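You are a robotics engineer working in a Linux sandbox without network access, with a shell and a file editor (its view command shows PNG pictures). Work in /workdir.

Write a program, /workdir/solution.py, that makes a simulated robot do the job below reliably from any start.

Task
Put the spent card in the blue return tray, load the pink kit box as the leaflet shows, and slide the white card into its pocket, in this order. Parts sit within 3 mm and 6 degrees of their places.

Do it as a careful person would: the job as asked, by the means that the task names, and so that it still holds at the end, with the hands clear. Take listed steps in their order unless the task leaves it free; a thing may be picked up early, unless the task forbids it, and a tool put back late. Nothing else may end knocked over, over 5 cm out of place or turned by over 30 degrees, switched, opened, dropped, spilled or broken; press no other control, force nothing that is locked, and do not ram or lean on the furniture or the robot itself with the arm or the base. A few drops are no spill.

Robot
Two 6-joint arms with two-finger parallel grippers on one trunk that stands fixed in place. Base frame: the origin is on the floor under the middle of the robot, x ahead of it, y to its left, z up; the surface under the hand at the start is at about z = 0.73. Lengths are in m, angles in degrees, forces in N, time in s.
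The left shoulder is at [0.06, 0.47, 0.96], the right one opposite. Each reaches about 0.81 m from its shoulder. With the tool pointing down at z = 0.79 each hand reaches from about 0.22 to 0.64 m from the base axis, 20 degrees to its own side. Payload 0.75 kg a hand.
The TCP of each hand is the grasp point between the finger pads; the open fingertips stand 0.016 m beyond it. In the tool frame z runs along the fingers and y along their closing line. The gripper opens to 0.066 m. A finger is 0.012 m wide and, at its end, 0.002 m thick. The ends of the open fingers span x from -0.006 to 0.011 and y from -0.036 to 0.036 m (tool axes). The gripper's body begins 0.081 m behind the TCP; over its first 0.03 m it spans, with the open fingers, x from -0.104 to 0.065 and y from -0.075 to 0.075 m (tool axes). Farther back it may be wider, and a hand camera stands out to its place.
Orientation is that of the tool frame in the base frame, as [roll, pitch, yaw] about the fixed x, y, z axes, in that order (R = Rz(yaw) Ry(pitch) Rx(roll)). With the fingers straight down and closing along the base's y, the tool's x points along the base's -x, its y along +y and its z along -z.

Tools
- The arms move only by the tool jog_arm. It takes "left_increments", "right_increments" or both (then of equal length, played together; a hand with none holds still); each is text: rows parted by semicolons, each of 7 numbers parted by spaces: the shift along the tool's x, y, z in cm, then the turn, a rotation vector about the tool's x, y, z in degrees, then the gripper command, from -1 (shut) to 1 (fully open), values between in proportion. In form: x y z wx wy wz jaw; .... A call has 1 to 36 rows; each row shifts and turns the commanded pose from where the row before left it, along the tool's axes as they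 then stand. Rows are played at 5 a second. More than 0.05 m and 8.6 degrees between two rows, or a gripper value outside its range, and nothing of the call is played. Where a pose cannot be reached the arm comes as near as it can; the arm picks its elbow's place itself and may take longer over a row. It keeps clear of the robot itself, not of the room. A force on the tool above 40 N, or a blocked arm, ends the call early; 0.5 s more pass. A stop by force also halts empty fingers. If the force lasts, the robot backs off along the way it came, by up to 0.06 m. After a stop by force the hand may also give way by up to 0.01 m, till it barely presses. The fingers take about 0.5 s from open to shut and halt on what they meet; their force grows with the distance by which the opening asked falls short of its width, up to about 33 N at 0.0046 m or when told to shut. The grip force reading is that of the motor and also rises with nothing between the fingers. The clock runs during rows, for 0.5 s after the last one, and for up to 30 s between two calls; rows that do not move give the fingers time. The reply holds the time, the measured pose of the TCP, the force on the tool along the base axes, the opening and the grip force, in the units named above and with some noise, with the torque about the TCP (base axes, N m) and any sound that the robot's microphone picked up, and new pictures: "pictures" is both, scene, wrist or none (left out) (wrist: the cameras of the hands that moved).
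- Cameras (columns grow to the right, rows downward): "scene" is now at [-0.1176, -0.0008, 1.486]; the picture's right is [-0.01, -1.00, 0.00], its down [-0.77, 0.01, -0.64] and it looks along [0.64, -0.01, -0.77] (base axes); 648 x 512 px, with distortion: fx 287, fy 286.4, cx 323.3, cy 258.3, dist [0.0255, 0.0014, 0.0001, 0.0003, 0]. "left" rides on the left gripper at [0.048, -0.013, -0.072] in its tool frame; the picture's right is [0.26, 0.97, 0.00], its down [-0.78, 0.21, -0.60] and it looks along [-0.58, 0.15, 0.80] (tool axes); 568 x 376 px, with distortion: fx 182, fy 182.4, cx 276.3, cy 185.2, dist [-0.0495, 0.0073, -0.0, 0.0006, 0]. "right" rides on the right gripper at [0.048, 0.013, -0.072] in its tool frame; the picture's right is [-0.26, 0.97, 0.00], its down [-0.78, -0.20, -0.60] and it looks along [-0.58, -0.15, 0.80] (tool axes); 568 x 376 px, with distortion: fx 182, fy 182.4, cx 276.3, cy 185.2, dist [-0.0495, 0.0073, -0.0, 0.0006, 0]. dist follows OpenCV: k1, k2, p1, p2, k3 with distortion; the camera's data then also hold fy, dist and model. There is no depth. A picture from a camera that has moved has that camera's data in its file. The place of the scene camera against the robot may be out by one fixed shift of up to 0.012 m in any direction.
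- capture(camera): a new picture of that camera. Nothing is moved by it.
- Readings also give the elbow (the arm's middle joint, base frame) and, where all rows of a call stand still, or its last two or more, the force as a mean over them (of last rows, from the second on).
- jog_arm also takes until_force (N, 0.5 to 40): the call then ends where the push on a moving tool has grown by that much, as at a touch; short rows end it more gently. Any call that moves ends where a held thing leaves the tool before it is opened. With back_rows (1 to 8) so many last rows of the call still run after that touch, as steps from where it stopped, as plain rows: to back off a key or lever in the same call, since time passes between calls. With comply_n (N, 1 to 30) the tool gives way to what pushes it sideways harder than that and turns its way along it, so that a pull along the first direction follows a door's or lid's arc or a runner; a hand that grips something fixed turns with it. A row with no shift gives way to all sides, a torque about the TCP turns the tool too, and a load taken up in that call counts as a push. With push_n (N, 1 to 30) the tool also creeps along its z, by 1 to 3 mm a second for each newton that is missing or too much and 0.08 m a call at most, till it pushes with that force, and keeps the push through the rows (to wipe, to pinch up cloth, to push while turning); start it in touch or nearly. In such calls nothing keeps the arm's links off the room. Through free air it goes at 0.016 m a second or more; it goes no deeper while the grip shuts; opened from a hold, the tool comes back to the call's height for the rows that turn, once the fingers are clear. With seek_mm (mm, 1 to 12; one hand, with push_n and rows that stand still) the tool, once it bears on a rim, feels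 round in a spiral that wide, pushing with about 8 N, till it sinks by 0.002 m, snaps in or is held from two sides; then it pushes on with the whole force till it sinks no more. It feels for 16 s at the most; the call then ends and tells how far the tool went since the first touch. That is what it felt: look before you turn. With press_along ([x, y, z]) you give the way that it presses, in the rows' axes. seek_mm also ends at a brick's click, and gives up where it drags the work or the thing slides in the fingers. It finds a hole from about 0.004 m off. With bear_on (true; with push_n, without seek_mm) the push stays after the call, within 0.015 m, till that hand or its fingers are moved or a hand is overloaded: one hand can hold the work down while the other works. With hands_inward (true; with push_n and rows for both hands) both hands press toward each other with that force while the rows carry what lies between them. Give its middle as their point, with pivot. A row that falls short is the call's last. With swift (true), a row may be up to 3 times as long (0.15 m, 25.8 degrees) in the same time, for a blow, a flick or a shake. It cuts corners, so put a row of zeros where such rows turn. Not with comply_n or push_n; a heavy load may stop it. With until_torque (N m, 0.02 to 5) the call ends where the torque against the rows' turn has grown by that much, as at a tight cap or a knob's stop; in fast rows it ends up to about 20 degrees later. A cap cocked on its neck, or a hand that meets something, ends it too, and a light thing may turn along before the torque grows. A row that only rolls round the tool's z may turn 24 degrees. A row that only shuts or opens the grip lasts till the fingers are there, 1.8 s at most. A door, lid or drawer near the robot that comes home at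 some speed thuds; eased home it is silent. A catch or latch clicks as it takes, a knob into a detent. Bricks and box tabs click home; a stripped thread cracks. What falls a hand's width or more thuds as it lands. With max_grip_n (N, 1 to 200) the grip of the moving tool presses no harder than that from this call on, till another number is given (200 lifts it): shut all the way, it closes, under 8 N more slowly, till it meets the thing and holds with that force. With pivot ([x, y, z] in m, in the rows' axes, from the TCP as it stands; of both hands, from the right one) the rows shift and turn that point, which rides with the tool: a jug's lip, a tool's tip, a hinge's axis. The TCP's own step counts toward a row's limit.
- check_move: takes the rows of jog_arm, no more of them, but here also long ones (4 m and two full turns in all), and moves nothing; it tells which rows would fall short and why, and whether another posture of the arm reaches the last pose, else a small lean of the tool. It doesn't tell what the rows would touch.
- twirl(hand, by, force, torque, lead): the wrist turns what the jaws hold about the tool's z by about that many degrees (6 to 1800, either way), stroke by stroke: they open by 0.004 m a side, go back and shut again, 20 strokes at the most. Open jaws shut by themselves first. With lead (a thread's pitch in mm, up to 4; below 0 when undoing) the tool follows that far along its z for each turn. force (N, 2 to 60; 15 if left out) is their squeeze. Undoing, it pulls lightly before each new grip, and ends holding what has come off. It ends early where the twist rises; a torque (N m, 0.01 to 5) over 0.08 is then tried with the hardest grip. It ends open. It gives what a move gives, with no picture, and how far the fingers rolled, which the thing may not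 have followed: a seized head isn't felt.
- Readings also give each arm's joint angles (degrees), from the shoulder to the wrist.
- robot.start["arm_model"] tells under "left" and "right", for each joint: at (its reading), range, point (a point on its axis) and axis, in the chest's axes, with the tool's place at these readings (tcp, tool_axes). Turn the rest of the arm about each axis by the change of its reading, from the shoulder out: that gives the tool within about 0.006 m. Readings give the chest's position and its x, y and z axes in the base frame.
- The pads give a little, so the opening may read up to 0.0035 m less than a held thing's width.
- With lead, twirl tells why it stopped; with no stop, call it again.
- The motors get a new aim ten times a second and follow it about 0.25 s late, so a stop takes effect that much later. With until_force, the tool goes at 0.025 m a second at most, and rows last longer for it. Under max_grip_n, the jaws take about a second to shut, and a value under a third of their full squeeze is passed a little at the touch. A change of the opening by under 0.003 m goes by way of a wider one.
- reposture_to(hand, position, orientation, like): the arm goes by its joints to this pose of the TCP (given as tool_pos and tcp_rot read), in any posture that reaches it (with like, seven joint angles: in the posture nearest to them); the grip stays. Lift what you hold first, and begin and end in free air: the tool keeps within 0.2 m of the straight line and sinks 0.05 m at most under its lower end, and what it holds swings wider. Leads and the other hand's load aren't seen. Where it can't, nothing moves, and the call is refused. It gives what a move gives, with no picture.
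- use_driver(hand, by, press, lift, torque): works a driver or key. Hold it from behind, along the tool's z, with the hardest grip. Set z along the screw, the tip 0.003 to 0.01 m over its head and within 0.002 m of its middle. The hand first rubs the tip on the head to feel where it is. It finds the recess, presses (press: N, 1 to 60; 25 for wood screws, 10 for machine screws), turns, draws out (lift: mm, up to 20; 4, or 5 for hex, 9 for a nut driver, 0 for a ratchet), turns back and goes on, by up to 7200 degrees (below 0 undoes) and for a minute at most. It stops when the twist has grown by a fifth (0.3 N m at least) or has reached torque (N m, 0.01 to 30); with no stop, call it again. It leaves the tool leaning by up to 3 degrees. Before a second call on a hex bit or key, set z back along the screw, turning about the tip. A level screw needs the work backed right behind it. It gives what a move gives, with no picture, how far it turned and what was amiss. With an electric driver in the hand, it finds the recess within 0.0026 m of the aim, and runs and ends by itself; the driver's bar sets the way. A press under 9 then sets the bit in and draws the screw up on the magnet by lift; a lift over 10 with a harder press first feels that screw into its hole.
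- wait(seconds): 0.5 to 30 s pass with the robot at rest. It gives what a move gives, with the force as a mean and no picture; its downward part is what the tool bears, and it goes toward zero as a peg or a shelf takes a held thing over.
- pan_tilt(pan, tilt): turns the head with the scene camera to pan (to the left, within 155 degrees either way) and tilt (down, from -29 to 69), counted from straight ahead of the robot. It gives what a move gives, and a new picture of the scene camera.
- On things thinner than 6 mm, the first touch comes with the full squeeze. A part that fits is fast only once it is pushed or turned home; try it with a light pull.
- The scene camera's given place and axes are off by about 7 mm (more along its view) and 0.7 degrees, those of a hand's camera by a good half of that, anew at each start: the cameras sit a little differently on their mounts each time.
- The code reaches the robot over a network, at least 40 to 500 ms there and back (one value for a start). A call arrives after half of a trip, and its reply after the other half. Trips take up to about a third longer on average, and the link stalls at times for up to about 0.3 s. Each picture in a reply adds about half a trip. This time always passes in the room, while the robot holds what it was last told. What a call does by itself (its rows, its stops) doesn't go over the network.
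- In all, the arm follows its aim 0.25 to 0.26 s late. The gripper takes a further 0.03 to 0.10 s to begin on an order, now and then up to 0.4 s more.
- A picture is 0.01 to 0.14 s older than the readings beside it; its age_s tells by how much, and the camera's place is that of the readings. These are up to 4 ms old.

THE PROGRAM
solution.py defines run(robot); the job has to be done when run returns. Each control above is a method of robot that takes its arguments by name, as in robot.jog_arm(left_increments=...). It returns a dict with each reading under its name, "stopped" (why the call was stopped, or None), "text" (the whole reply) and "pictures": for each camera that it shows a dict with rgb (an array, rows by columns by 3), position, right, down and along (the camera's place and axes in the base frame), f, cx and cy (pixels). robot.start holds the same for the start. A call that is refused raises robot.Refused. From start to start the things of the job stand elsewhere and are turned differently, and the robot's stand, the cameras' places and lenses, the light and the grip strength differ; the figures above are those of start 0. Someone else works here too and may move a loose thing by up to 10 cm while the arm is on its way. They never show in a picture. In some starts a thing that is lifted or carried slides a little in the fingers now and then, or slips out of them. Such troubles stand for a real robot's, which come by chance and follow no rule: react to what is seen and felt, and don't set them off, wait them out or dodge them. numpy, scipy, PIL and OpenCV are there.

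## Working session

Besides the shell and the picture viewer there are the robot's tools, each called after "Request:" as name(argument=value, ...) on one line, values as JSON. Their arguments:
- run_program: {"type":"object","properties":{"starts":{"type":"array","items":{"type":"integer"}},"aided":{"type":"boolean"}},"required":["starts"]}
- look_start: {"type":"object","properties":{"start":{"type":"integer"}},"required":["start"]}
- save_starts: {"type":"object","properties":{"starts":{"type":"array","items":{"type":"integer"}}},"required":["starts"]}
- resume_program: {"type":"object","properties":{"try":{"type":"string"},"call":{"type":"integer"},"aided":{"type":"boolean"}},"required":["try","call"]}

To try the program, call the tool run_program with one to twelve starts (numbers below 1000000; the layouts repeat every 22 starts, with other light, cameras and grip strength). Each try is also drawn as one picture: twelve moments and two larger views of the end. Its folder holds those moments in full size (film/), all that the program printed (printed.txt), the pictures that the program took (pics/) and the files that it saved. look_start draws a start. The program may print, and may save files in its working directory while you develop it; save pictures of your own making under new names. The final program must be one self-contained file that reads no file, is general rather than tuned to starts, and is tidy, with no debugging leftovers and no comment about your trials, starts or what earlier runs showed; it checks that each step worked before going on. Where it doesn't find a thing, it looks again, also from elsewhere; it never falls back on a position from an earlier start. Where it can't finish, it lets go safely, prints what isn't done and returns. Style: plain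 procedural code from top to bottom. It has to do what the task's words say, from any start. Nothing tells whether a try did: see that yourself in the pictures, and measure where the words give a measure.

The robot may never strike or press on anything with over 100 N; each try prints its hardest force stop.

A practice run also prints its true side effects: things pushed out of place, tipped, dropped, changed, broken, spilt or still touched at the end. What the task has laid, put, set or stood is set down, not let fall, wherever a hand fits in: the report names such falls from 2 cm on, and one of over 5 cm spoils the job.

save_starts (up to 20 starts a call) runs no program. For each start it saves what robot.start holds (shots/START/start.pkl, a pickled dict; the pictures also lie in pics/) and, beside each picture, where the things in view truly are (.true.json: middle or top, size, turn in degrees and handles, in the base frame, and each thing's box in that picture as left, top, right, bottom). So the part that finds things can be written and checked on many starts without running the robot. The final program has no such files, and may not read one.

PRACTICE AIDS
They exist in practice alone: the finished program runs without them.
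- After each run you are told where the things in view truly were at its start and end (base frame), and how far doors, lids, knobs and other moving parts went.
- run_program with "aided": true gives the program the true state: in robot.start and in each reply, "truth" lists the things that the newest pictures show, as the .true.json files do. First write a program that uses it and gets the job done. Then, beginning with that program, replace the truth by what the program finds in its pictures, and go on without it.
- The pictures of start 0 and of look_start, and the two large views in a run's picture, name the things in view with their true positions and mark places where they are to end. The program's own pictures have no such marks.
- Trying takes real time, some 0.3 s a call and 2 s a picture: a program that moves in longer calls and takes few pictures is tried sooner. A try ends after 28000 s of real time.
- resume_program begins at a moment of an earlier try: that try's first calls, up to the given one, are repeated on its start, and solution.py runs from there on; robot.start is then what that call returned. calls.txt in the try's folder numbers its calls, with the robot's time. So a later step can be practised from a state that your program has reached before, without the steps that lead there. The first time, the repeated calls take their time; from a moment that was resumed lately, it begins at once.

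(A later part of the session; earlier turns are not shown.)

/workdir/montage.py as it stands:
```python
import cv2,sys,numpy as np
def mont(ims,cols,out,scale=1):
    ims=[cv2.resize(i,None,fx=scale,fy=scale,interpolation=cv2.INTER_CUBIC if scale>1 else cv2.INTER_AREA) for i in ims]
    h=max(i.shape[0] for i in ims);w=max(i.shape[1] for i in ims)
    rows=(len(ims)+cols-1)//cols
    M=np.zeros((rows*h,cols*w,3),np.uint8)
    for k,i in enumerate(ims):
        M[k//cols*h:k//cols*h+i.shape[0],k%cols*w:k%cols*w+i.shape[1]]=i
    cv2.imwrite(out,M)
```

View /workdir/tmp/m0.png

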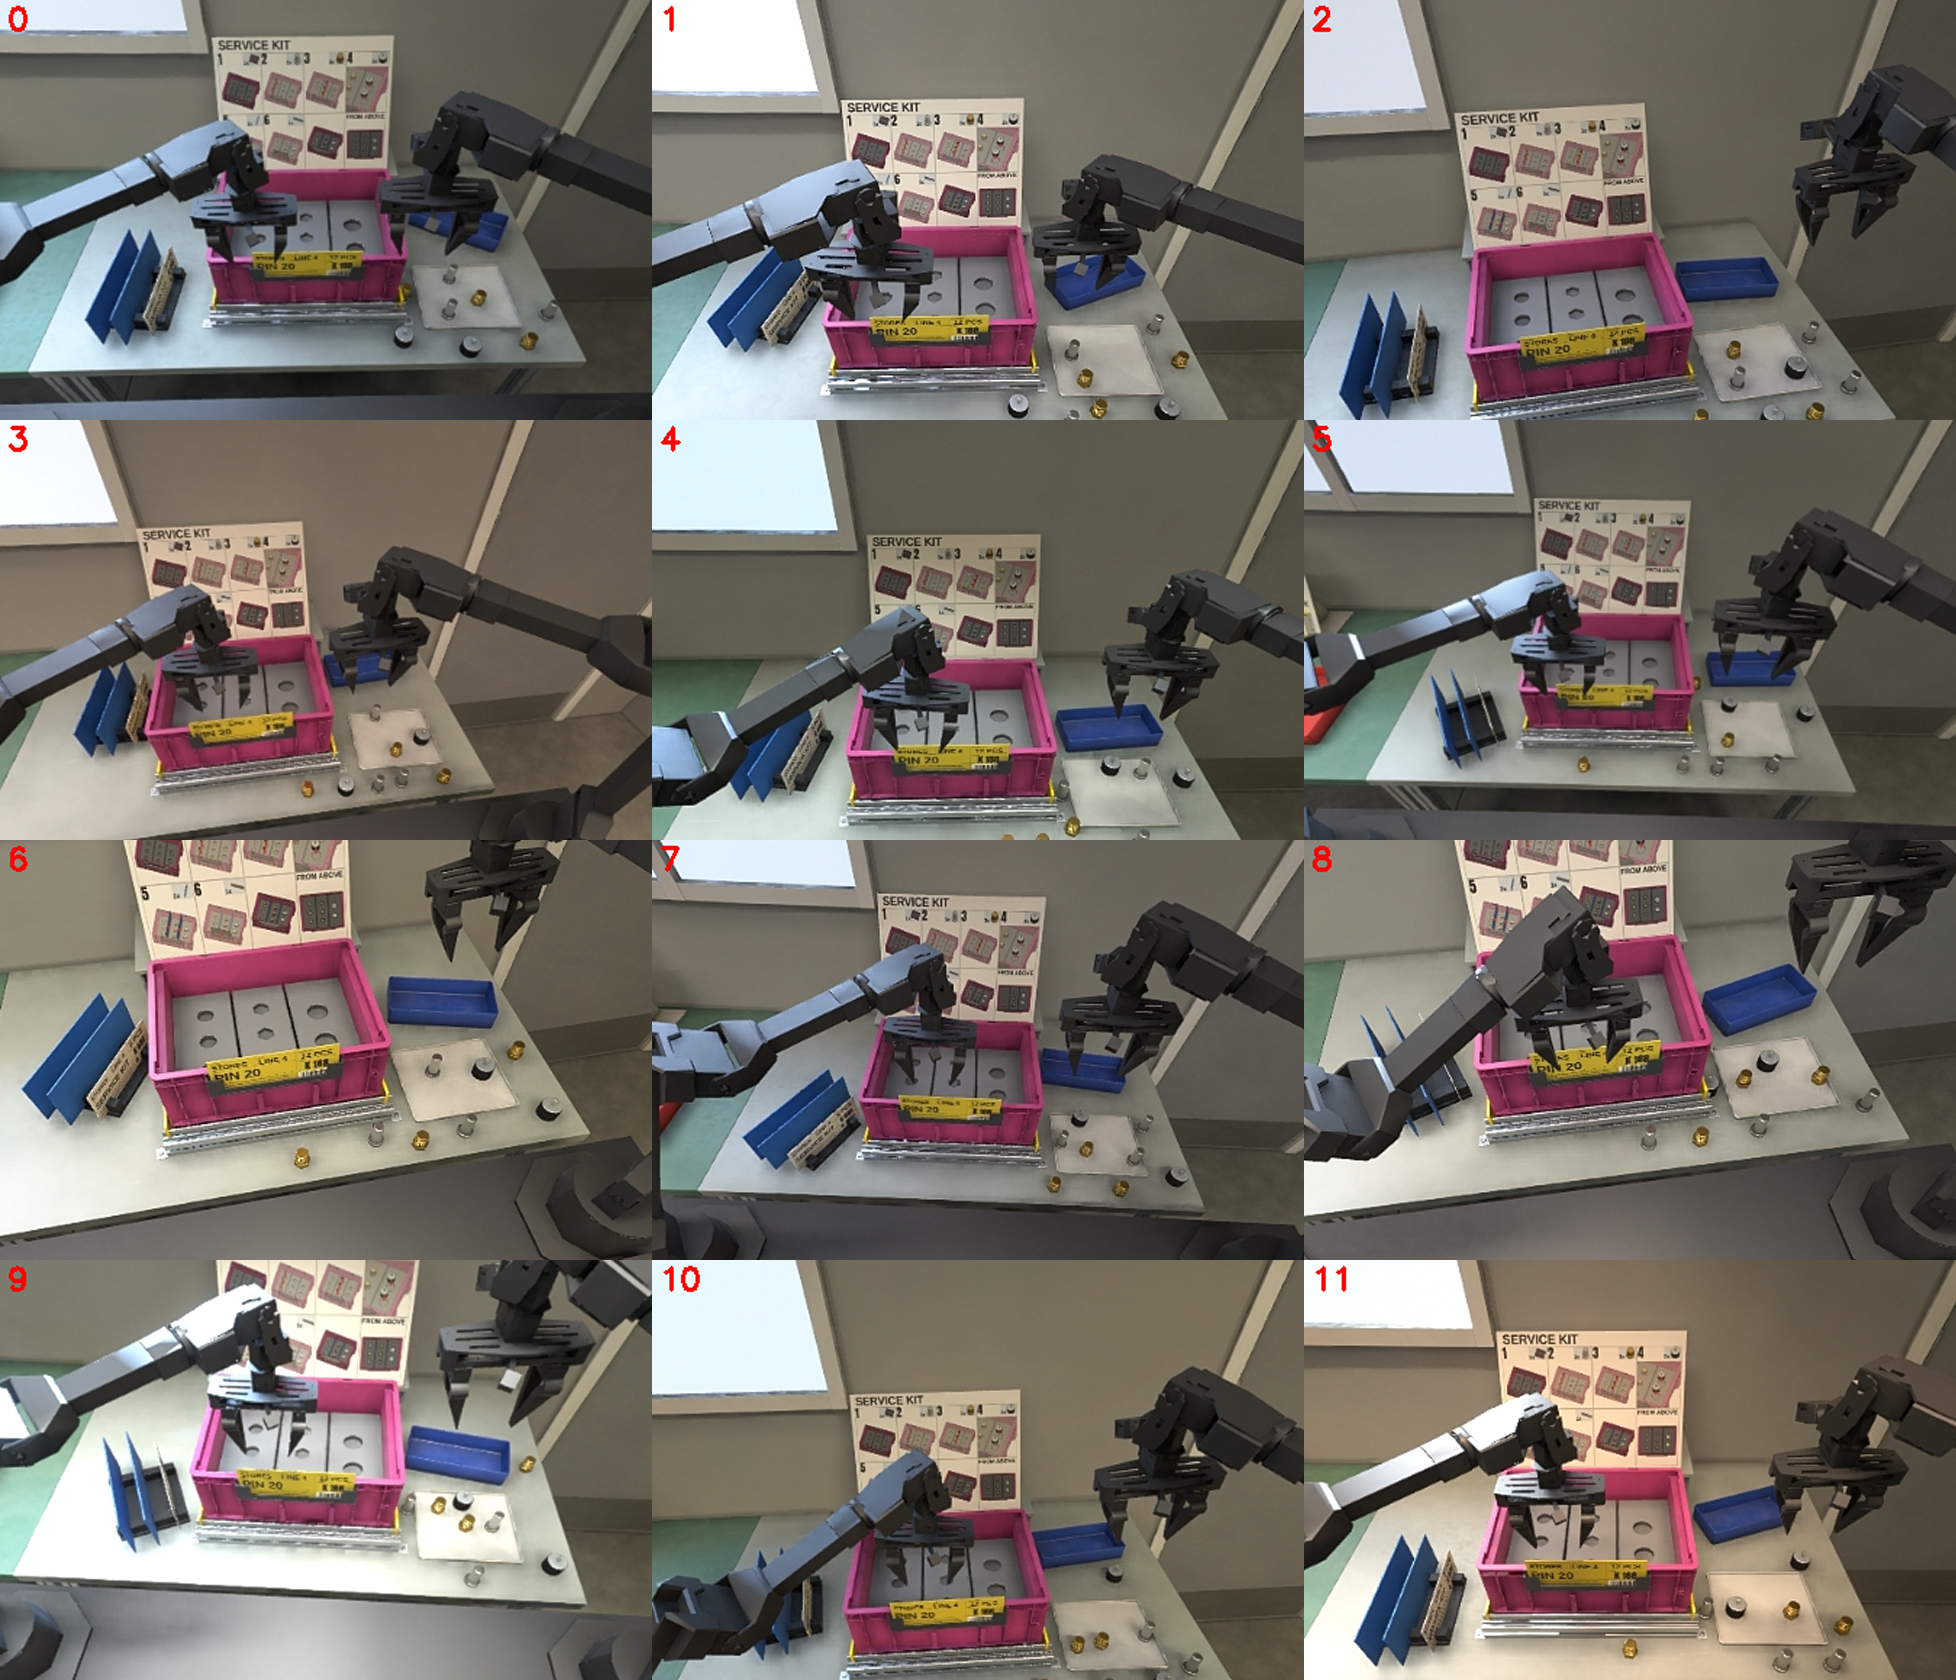

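View /workdir/tmp/m1.png

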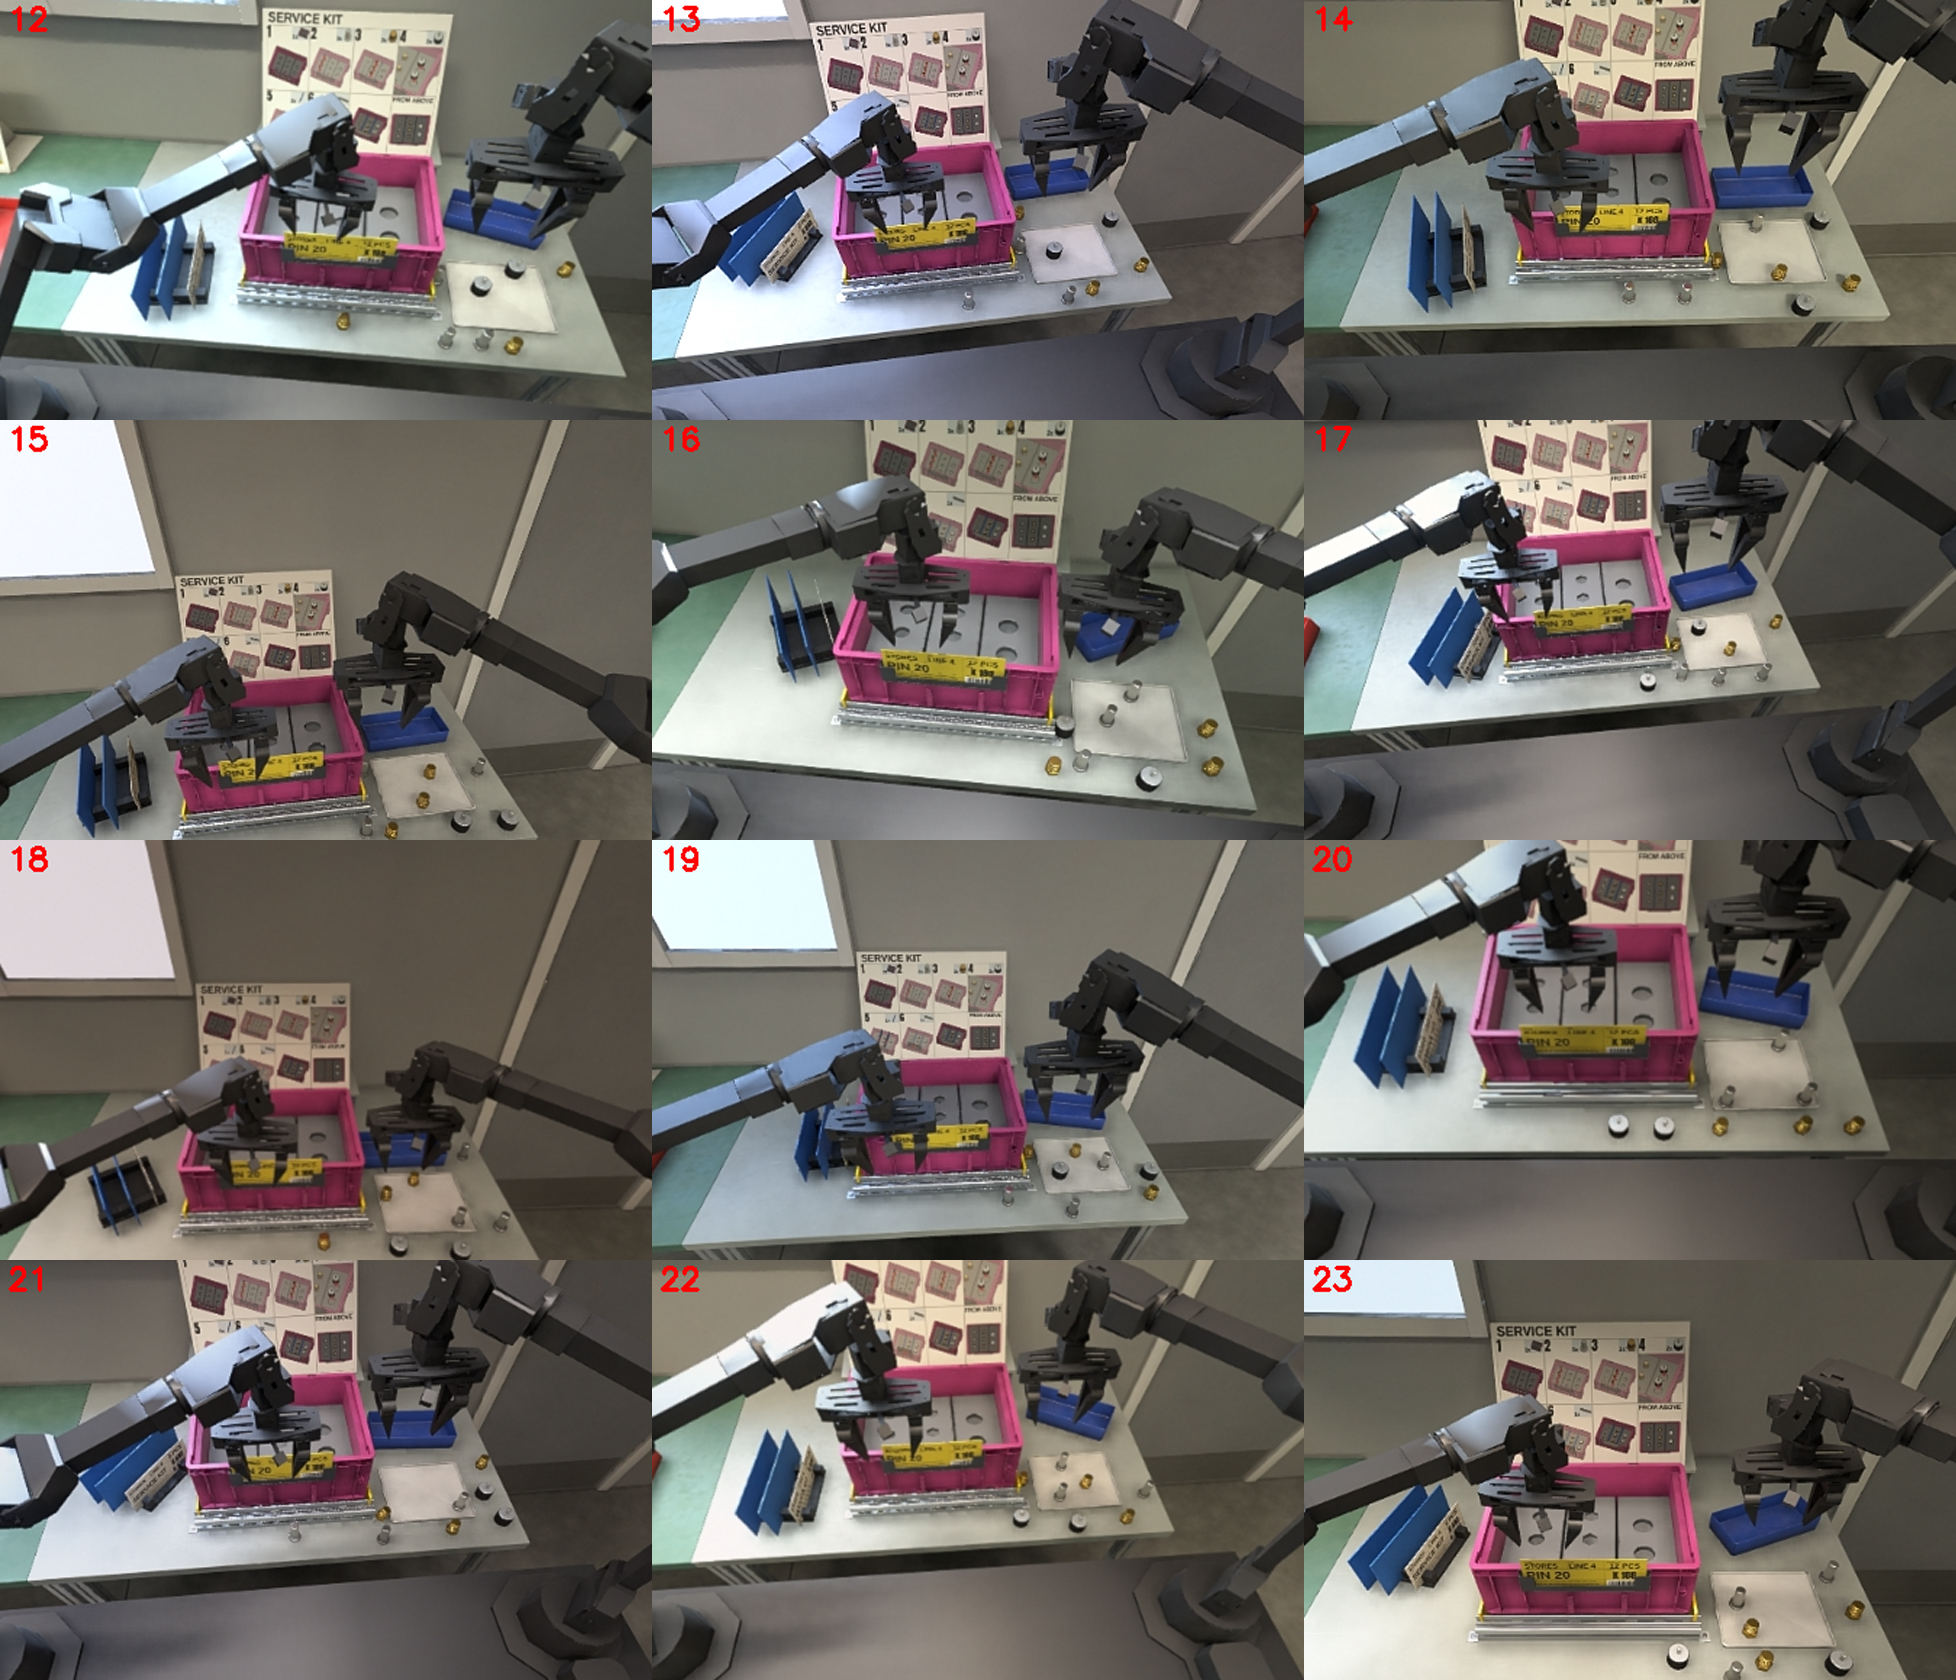

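```bash
cd /workdir; python3 - <<'E'
import json,pickle,numpy as np
for s in range(24):
    T={}
    for c in('scene','left','right'):
        for x in json.load(open(f'/workdir/shots/{s}/pics/000_{c}.true.json'))['things']:
            T[(x['name'],tuple(x.get('centre',x.get('top'))))]=x
    d=pickle.load(open(f'shots/{s}/start.pkl','rb'))
    sc=d['pictures']['scene']
    print('---',s,'cam',np.round(sc['position'],2),sc['f'],sc['rgb'].shape,d['head pan, tilt'],'hand f',d['pictures']['left']['f'],d['pictures']['left']['rgb'].shape,'chest',d['chest position'],d['chest axes'][0],'L',d['left_tool_pos'],'R',d['right_tool_pos'], d['arm_model']['left']['point'][1])
    o=''
    for n in('kit box','spent card','blue return tray','order card','picking tray'):
        for k,x in T.items():
            if k[0]==n:o+=f" {n[:5]} {k[1]} {x['yaw']:.0f};"
    print(o)
    o=''
    for n in('flanged pin','hex stopper','bump stop'):
        o+=' '+n[:3]+':'
        for k,x in T.items():
            if k[0]==n:o+=f"({k[1][0]:.3f},{k[1][1]:.3f})"
    print(o, set(k[0] for k in T)-{'kit box','spent card','blue return tray','order card','picking tray','flanged pin','hex stopper','bump stop','divider','return tray','slotted stand'})
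E
```

```text
--- 0 cam [-0.12 -0.    1.49] 287.0 (512, 648, 3) [-0.6, 50.5] hand f 182.0 (376, 568, 3) chest [-0.0002, 0.0, 0.96] [1.0, 0.0, 0.0] L [0.3418, 0.095, 1.0235] R [0.3105, -0.1703, 1.0648] [0.06, 0.47, 0.0]
 kit b (0.564, 0.0, 0.844) -90; spent (0.418, 0.0, 0.907) -90; blue  (0.713, -0.406, 0.733) -120; order (0.474, 0.329, 0.775) -4; picki (0.47, -0.365, 0.735) -90;
 fla:(0.416,-0.317)(0.411,-0.538)(0.519,-0.343) hex:(0.451,-0.393)(0.477,-0.230)(0.337,-0.469) bum:(0.351,-0.205)(0.325,-0.342) set()
--- 1 cam [-0.11 -0.    1.49] 282.2 (512, 648, 3) [-0.7, 45.4] hand f 182.0 (376, 568, 3) chest [0.0, -0.0001, 0.9599] [1.0, 0.0004, 0.0] L [0.269, 0.1096, 1.068] R [0.3689, -0.1965, 1.0241] [0.06, 0.47, 0.0]
 kit b (0.514, 0.05, 0.844) -90; spent (0.368, 0.05, 0.907) -90; blue  (0.657, -0.355, 0.733) -68; order (0.562, 0.391, 0.775) -15; picki (0.42, -0.315, 0.735) -90;
 fla:(0.428,-0.252)(0.501,-0.460)(0.265,-0.214) hex:(0.294,-0.277)(0.407,-0.482)(0.361,-0.265) bum:(0.302,-0.118)(0.290,-0.410) set()
--- 2 cam [-0.11 -0.02  1.5 ] 313.8 (512, 648, 3) [-9.5, 41.3] hand f 182.0 (376, 568, 3) chest [0.0001, -0.0, 0.96] [1.0, 0.0004, 0.0] L [0.3916, 0.6194, 1.0346] R [0.3876, -0.4167, 1.1213] [0.06, 0.47, 0.0]
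 spent (0.418, -0.05, 0.907) -90; blue  (0.717, -0.439, 0.733) -94; order (0.581, 0.278, 0.775) 2; picki (0.47, -0.415, 0.735) -90;
 fla:(0.414,-0.354)(0.371,-0.575)(0.510,-0.562) hex:(0.321,-0.473)(0.343,-0.254)(0.492,-0.377) bum:(0.425,-0.485)(0.325,-0.388) {'scrap tray'}
--- 3 cam [-0.12 -0.01  1.49] 246.6 (512, 648, 3) [-8.6, 47.9] hand f 182.0 (376, 568, 3) chest [-0.0002, 0.0, 0.9598] [1.0, 0.0, 0.0] L [0.3452, 0.0801, 1.0223] R [0.3008, -0.1874, 1.0788] [0.06, 0.47, 0.0]
 kit b (0.514, 0.05, 0.844) -90; spent (0.368, 0.05, 0.907) -90; blue  (0.701, -0.317, 0.733) -85; order (0.598, 0.335, 0.775) -3; picki (0.425, -0.328, 0.735) -93;
 fla:(0.292,-0.307)(0.285,-0.245)(0.500,-0.300) hex:(0.299,-0.079)(0.376,-0.320)(0.286,-0.411) bum:(0.293,-0.170)(0.407,-0.399) set()
--- 4 cam [-0.11 -0.    1.5 ] 294.3 (512, 648, 3) [-1.8, 42.3] hand f 182.0 (376, 568, 3) chest [0.0001, 0.0, 0.9601] [1.0, 0.0, 0.0] L [0.3516, 0.0429, 1.0221] R [0.3852, -0.2975, 1.0574] [0.06, 0.47, 0.0]
 kit b (0.564, 0.0, 0.844) -90; spent (0.418, 0.0, 0.907) -90; blue  (0.648, -0.389, 0.733) -85; order (0.571, 0.335, 0.775) -10; picki (0.47, -0.365, 0.735) -90;
 fla:(0.334,-0.367)(0.457,-0.239)(0.513,-0.431) hex:(0.336,-0.106)(0.336,-0.175)(0.373,-0.243) bum:(0.528,-0.365)(0.494,-0.520) set()
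--- 5 cam [-0.12  0.    1.49] 243.7 (512, 648, 3) [2.4, 49.6] hand f 182.0 (376, 568, 3) chest [-0.0, 0.0001, 0.9601] [1.0, 0.0, 0.0] L [0.3342, 0.1171, 1.0231] R [0.2986, -0.1908, 1.1139] [0.06, 0.47, 0.0]
 kit b (0.564, 0.05, 0.844) -90; spent (0.418, 0.05, 0.907) -90; blue  (0.678, -0.361, 0.733) -88; order (0.487, 0.375, 0.775) 28; picki (0.47, -0.315, 0.735) -90;
 fla:(0.342,-0.138)(0.351,-0.353)(0.340,-0.218) hex:(0.340,0.104)(0.419,-0.257)(0.622,-0.201) bum:(0.540,-0.281)(0.515,-0.479) set()
--- 6 cam [-0.13 -0.01  1.48] 319.9 (512, 648, 3) [-10.6, 57.0] hand f 182.0 (376, 568, 3) chest [-0.0, 0.0, 0.96] [1.0, 0.0, 0.0] L [0.3969, 0.6045, 1.0075] R [0.376, -0.3293, 1.0914] [0.06, 0.47, 0.0]
 kit b (0.514, -0.05, 0.844) -90; spent (0.368, -0.05, 0.907) -90; blue  (0.623, -0.458, 0.733) -105; order (0.538, 0.238, 0.775) -27; picki (0.42, -0.415, 0.735) -90;
 fla:(0.442,-0.381)(0.293,-0.395)(0.306,-0.223) hex:(0.282,-0.301)(0.458,-0.570)(0.287,-0.077) bum:(0.421,-0.480)(0.304,-0.568) {'scrap tray'}
--- 7 cam [-0.12  0.    1.48] 243.3 (512, 648, 3) [2.0, 52.4] hand f 182.0 (376, 568, 3) chest [-0.0, 0.0001, 0.96] [1.0, 0.0, 0.0] L [0.3474, 0.0689, 1.0227] R [0.3015, -0.1871, 1.1005] [0.06, 0.47, 0.0]
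 kit b (0.514, 0.05, 0.844) -90; spent (0.368, 0.05, 0.907) -90; blue  (0.67, -0.314, 0.733) -98; order (0.392, 0.359, 0.775) -29; picki (0.42, -0.315, 0.735) -90;
 fla:(0.369,-0.396)(0.412,-0.226)(0.475,-0.448) hex:(0.286,-0.346)(0.289,-0.194)(0.390,-0.285) bum:(0.489,-0.284)(0.324,-0.483) set()
--- 8 cam [-0.13 -0.01  1.48] 312.3 (512, 648, 3) [-7.9, 57.7] hand f 182.0 (376, 568, 3) chest [0.0, 0.0002, 0.96] [1.0, 0.0004, 0.0] L [0.2891, -0.0227, 1.0218] R [0.2773, -0.3134, 1.1542] [0.06, 0.47, 0.0]
 kit b (0.515, -0.05, 0.844) -90; spent (0.368, -0.05, 0.907) -90; blue  (0.633, -0.448, 0.733) -73; order (0.535, 0.255, 0.775) 22;
 fla:(0.301,-0.350)(0.302,-0.136)(0.327,-0.574) hex:(0.415,-0.353)(0.402,-0.508)(0.296,-0.234) bum:(0.454,-0.414)(0.411,-0.277) set()
--- 9 cam [-0.13  0.01  1.47] 286.4 (512, 648, 3) [3.9, 58.8] hand f 182.0 (376, 568, 3) chest [0.0, -0.0, 0.9601] [1.0, 0.0004, 0.0] L [0.3444, 0.0815, 1.0226] R [0.2972, -0.1929, 1.1368] [0.06, 0.47, 0.0]
 kit b (0.514, 0.05, 0.844) -90; spent (0.368, 0.05, 0.907) -90; blue  (0.616, -0.315, 0.733) -101; order (0.466, 0.351, 0.775) 24; picki (0.42, -0.315, 0.735) -90;
 fla:(0.458,-0.192)(0.417,-0.372)(0.284,-0.311) hex:(0.415,-0.315)(0.461,-0.259)(0.600,-0.484) bum:(0.478,-0.315)(0.324,-0.479) set()
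--- 10 cam [-0.11 -0.01  1.5 ] 274.7 (512, 648, 3) [-3.5, 42.7] hand f 182.0 (376, 568, 3) chest [-0.0, -0.0, 0.9599] [1.0, 0.0004, 0.0] L [0.3538, 0.0245, 1.022] R [0.3102, -0.2804, 1.134] [0.06, 0.47, 0.0]
 kit b (0.514, 0.0, 0.844) -90; spent (0.368, 0.0, 0.907) -90; blue  (0.704, -0.365, 0.733) -83; order (0.55, 0.337, 0.775) 12; picki (0.419, -0.357, 0.735) -92;
 fla:(0.321,-0.504)(0.404,-0.441)(0.277,-0.309) hex:(0.289,-0.185)(0.384,-0.281)(0.390,-0.336) bum:(0.593,-0.437)(0.284,-0.430) set()
--- 11 cam [-0.11  0.    1.49] 295.2 (512, 648, 3) [0.3, 47.3] hand f 182.0 (376, 568, 3) chest [-0.0001, -0.0001, 0.96] [1.0, 0.0, 0.0] L [0.3443, 0.0834, 1.0222] R [0.3163, -0.2732, 1.0845] [0.06, 0.47, 0.0]
 kit b (0.514, 0.05, 0.844) -90; spent (0.368, 0.05, 0.907) -90; blue  (0.692, -0.328, 0.733) -70; order (0.414, 0.359, 0.775) 1; picki (0.42, -0.315, 0.735) -90;
 fla:(0.285,-0.414)(0.285,-0.318)(0.404,-0.190) hex:(0.313,-0.029)(0.366,-0.462)(0.400,-0.367) bum:(0.541,-0.428)(0.408,-0.253) set()
--- 12 cam [-0.12  0.01  1.48] 280.8 (512, 648, 3) [5.2, 52.5] hand f 182.0 (376, 568, 3) chest [-0.0001, 0.0001, 0.9599] [1.0, 0.0, 0.0] L [0.3516, 0.0428, 1.0215] R [0.286, -0.2093, 1.1202] [0.06, 0.47, 0.0]
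 kit b (0.564, 0.0, 0.844) -90; spent (0.418, 0.0, 0.907) -90; blue  (0.705, -0.391, 0.733) -107; order (0.469, 0.318, 0.775) 7;
 fla:(0.336,-0.235)(0.338,-0.309)(0.502,-0.233) hex:(0.361,-0.022)(0.335,-0.369)(0.552,-0.530) bum:(0.539,-0.412)(0.480,-0.326) set()
--- 13 cam [-0.13 -0.01  1.48] 250.4 (512, 648, 3) [-7.7, 56.2] hand f 182.0 (376, 568, 3) chest [-0.0, 0.0, 0.96] [1.0, 0.0, 0.0] L [0.3514, 0.0432, 1.0227] R [0.2802, -0.2161, 1.1279] [0.06, 0.47, 0.0]
 kit b (0.564, 0.0, 0.844) -90; spent (0.418, 0.0, 0.907) -90; blue  (0.75, -0.381, 0.733) -86; order (0.558, 0.347, 0.775) -26;
 fla:(0.495,-0.243)(0.342,-0.082)(0.323,-0.324) hex:(0.340,-0.390)(0.622,-0.270)(0.393,-0.537) bum:(0.562,-0.519)(0.468,-0.328) set()
--- 14 cam [-0.13 -0.    1.48] 278.3 (512, 648, 3) [-0.9, 56.6] hand f 182.0 (376, 568, 3) chest [-0.0, -0.0001, 0.9601] [1.0, 0.0004, 0.0] L [0.2783, 0.0828, 1.0546] R [0.2981, -0.192, 1.1337] [0.06, 0.47, 0.0]
 kit b (0.564, 0.0, 0.844) -90; spent (0.418, 0.0, 0.907) -90; blue  (0.666, -0.378, 0.733) -89; order (0.467, 0.327, 0.775) 12;
 fla:(0.350,-0.032)(0.344,-0.153)(0.541,-0.347) hex:(0.437,-0.234)(0.396,-0.367)(0.367,-0.515) bum:(0.552,-0.503)(0.313,-0.397) set()
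--- 15 cam [-0.11 -0.01  1.5 ] 261.9 (512, 648, 3) [-8.2, 40.1] hand f 182.0 (376, 568, 3) chest [0.0001, -0.0, 0.9601] [1.0, 0.0004, 0.0] L [0.2849, 0.053, 1.0587] R [0.3114, -0.1693, 1.1179] [0.06, 0.47, 0.0]
 kit b (0.564, 0.0, 0.844) -90; spent (0.418, 0.0, 0.907) -90; blue  (0.654, -0.377, 0.733) -87; order (0.571, 0.346, 0.775) 15;
 fla:(0.351,-0.198)(0.488,-0.529)(0.525,-0.233) hex:(0.341,-0.253)(0.492,-0.400)(0.409,-0.351) bum:(0.344,-0.417)(0.336,-0.525) set()
--- 16 cam [-0.12  0.01  1.48] 301.2 (512, 648, 3) [6.4, 54.6] hand f 182.0 (376, 568, 3) chest [-0.0, -0.0001, 0.96] [1.0, 0.0, 0.0] L [0.3305, 0.1263, 1.0235] R [0.3298, -0.13, 1.0241] [0.06, 0.47, 0.0]
 kit b (0.514, 0.1, 0.844) -90; spent (0.368, 0.1, 0.907) -90; blue  (0.67, -0.278, 0.733) -62; order (0.599, 0.408, 0.775) 27; picki (0.42, -0.265, 0.735) -90;
 fla:(0.301,-0.169)(0.408,-0.226)(0.476,-0.282) hex:(0.319,-0.412)(0.288,-0.116)(0.405,-0.421) bum:(0.378,-0.138)(0.279,-0.290) set()
--- 17 cam [-0.13 -0.01  1.47] 237.9 (512, 648, 3) [-6.4, 60.0] hand f 182.0 (376, 568, 3) chest [-0.0, 0.0001, 0.96] [1.0, 0.0, 0.0] L [0.3385, 0.1045, 1.0233] R [0.295, -0.1955, 1.1368] [0.06, 0.47, 0.0]
 kit b (0.564, 0.0, 0.844) -90; spent (0.418, 0.0, 0.907) -90; blue  (0.667, -0.385, 0.733) -78; order (0.496, 0.279, 0.775) -17;
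 fla:(0.365,-0.236)(0.341,-0.440)(0.339,-0.326) hex:(0.511,-0.532)(0.428,-0.378)(0.461,-0.237) bum:(0.346,-0.145)(0.512,-0.312) set()
--- 18 cam [-0.11 -0.    1.5 ] 270.2 (512, 648, 3) [-2.3, 39.6] hand f 182.0 (376, 568, 3) chest [0.0, 0.0001, 0.96] [1.0, 0.0, 0.0] L [0.3469, 0.0725, 1.0226] R [0.3728, -0.1901, 1.0236] [0.06, 0.47, 0.0]
 kit b (0.614, 0.05, 0.844) -90; spent (0.468, 0.05, 0.907) -90; blue  (0.697, -0.295, 0.733) -89; order (0.61, 0.386, 0.775) 30; picki (0.52, -0.315, 0.735) -90;
 fla:(0.678,-0.473)(0.454,-0.382)(0.440,-0.478) hex:(0.406,-0.060)(0.537,-0.227)(0.583,-0.308) bum:(0.388,-0.225)(0.368,-0.357) set()
--- 19 cam [-0.11 -0.01  1.5 ] 256.4 (512, 648, 3) [-3.5, 44.7] hand f 182.0 (376, 568, 3) chest [0.0001, 0.0001, 0.96] [1.0, 0.0, 0.0] L [0.2798, 0.0766, 1.0512] R [0.2955, -0.1956, 1.1325] [0.06, 0.47, 0.0]
 kit b (0.614, 0.0, 0.844) -90; spent (0.468, 0.0, 0.907) -90; blue  (0.723, -0.372, 0.733) -102; order (0.635, 0.256, 0.775) 5;
 fla:(0.414,-0.158)(0.508,-0.427)(0.373,-0.307) hex:(0.560,-0.237)(0.410,-0.513)(0.555,-0.365) bum:(0.488,-0.305)(0.476,-0.537) set()
--- 20 cam [-0.13  0.    1.47] 299.3 (512, 648, 3) [0.2, 60.5] hand f 182.0 (376, 568, 3) chest [-0.0, -0.0, 0.9599] [1.0, 0.0, 0.0] L [0.3462, 0.0747, 1.0221] R [0.3072, -0.1767, 1.0836] [0.06, 0.47, 0.0]
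 kit b (0.514, 0.05, 0.844) -90; spent (0.368, 0.05, 0.907) -90; blue  (0.632, -0.324, 0.733) -105; order (0.518, 0.388, 0.775) 1; picki (0.428, -0.307, 0.735) -89;
 fla:(0.360,-0.388)(0.353,-0.228)(0.499,-0.361) hex:(0.293,-0.370)(0.292,-0.466)(0.290,-0.209) bum:(0.291,-0.010)(0.286,-0.098) set()
--- 21 cam [-0.13 -0.01  1.47] 259.8 (512, 648, 3) [-5.2, 59.0] hand f 182.0 (376, 568, 3) chest [-0.0002, -0.0001, 0.9599] [1.0, 0.0, 0.0] L [0.2889, 0.0269, 1.0445] R [0.2976, -0.193, 1.1086] [0.06, 0.47, 0.0]
 kit b (0.564, 0.0, 0.844) -90; spent (0.418, 0.0, 0.907) -90; blue  (0.683, -0.371, 0.733) -93; order (0.548, 0.308, 0.775) -33; picki (0.47, -0.365, 0.735) -90;
 fla:(0.333,-0.229)(0.360,-0.018)(0.413,-0.437) hex:(0.346,-0.402)(0.398,-0.240)(0.549,-0.541) bum:(0.449,-0.513)(0.365,-0.535) set()
--- 22 cam [-0.13 -0.01  1.47] 246.5 (512, 648, 3) [-4.8, 60.1] hand f 182.0 (376, 568, 3) chest [0.0001, 0.0001, 0.96] [1.0, 0.0, 0.0] L [0.2816, 0.0704, 1.0706] R [0.3568, -0.2181, 1.0523] [0.06, 0.47, 0.0]
 kit b (0.564, 0.0, 0.844) -90; spent (0.418, 0.0, 0.907) -90; blue  (0.713, -0.406, 0.733) -120; order (0.474, 0.329, 0.775) -4; picki (0.47, -0.365, 0.735) -90;
 fla:(0.416,-0.317)(0.411,-0.538)(0.519,-0.343) hex:(0.451,-0.393)(0.477,-0.230)(0.337,-0.469) bum:(0.351,-0.205)(0.325,-0.342) set()
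--- 23 cam [-0.11 -0.    1.49] 306.7 (512, 648, 3) [-0.5, 47.0] hand f 182.0 (376, 568, 3) chest [-0.0001, 0.0, 0.96] [1.0, 0.0, 0.0] L [0.3389, 0.1037, 1.0227] R [0.3448, -0.2365, 1.0628] [0.06, 0.47, 0.0]
 kit b (0.514, 0.05, 0.844) -90; spent (0.368, 0.05, 0.907) -90; blue  (0.656, -0.356, 0.733) -68; order (0.562, 0.391, 0.775) -15; picki (0.42, -0.315, 0.735) -90;
 fla:(0.428,-0.252)(0.501,-0.460)(0.265,-0.214) hex:(0.294,-0.277)(0.407,-0.482)(0.361,-0.265) bum:(0.302,-0.119)(0.290,-0.410) set()
```

Request:
look_start(start=6)

```text
t: 0.0
left_tool_pos: [0.3969, 0.6045, 1.0075]
left_tcp_rot: [-179.4, -1.9, 180.0]
left_contact_force: [0.3, -0.6, 0.1]
left_moment: [-0.01, -0.02, 0.01]
left_grip_width: 0.0662
left_finger_force: 0.1
left_joint angles: [-21.7, 2.8, 0.0, 96.7, -0.2, 82.6, -21.8]
left_elbow: [0.1312, 0.4941, 1.2593]
right_tool_pos: [0.376, -0.3293, 1.0914]
right_tcp_rot: [-179.9, -0.5, -179.9]
right_contact_force: [0.1, 0.1, 0.5]
right_moment: [0.01, 0.01, 0.0]
right_grip_width: 0.0661
right_finger_force: 0.1
right_joint angles: [23.9, -1.9, 0.0, 86.3, 0.1, 96.2, 23.7]
right_elbow: [0.1034, -0.4484, 1.2628]
chest position: [-0.0, 0.0, 0.96]
chest axes: [[1.0, 0.0, 0.0], [0.0, 1.0, 0.0], [0.0, 0.0, 1.0]]
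head pan, tilt: [-10.6, 57.0]
pictures: runs/003_start6/pics/000_scene.png, runs/003_start6/pics/000_right.png, runs/003_start6/pics/000_left.png
```

View /workdir/runs/003_start6/pics/000_scene.png

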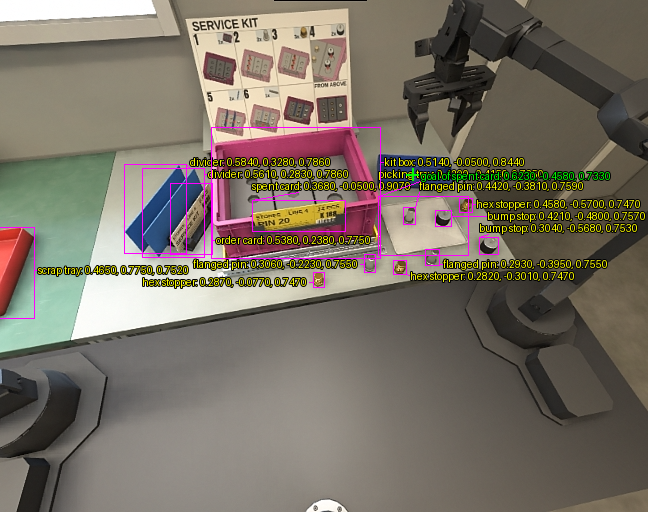

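```bash
cd /workdir; python3 -c "
from montage import *
ims=[cv2.imread(f'shots/{s}/pics/000_left.png') for s in (0,4,9,16)]
mont(ims,2,'tmp/a.png',1.7)
im=cv2.imread('shots/6/pics/000_scene.png')
mont([im[20:320,110:530]],1,'tmp/b.png',4)
"
```

```text
(no output)
```

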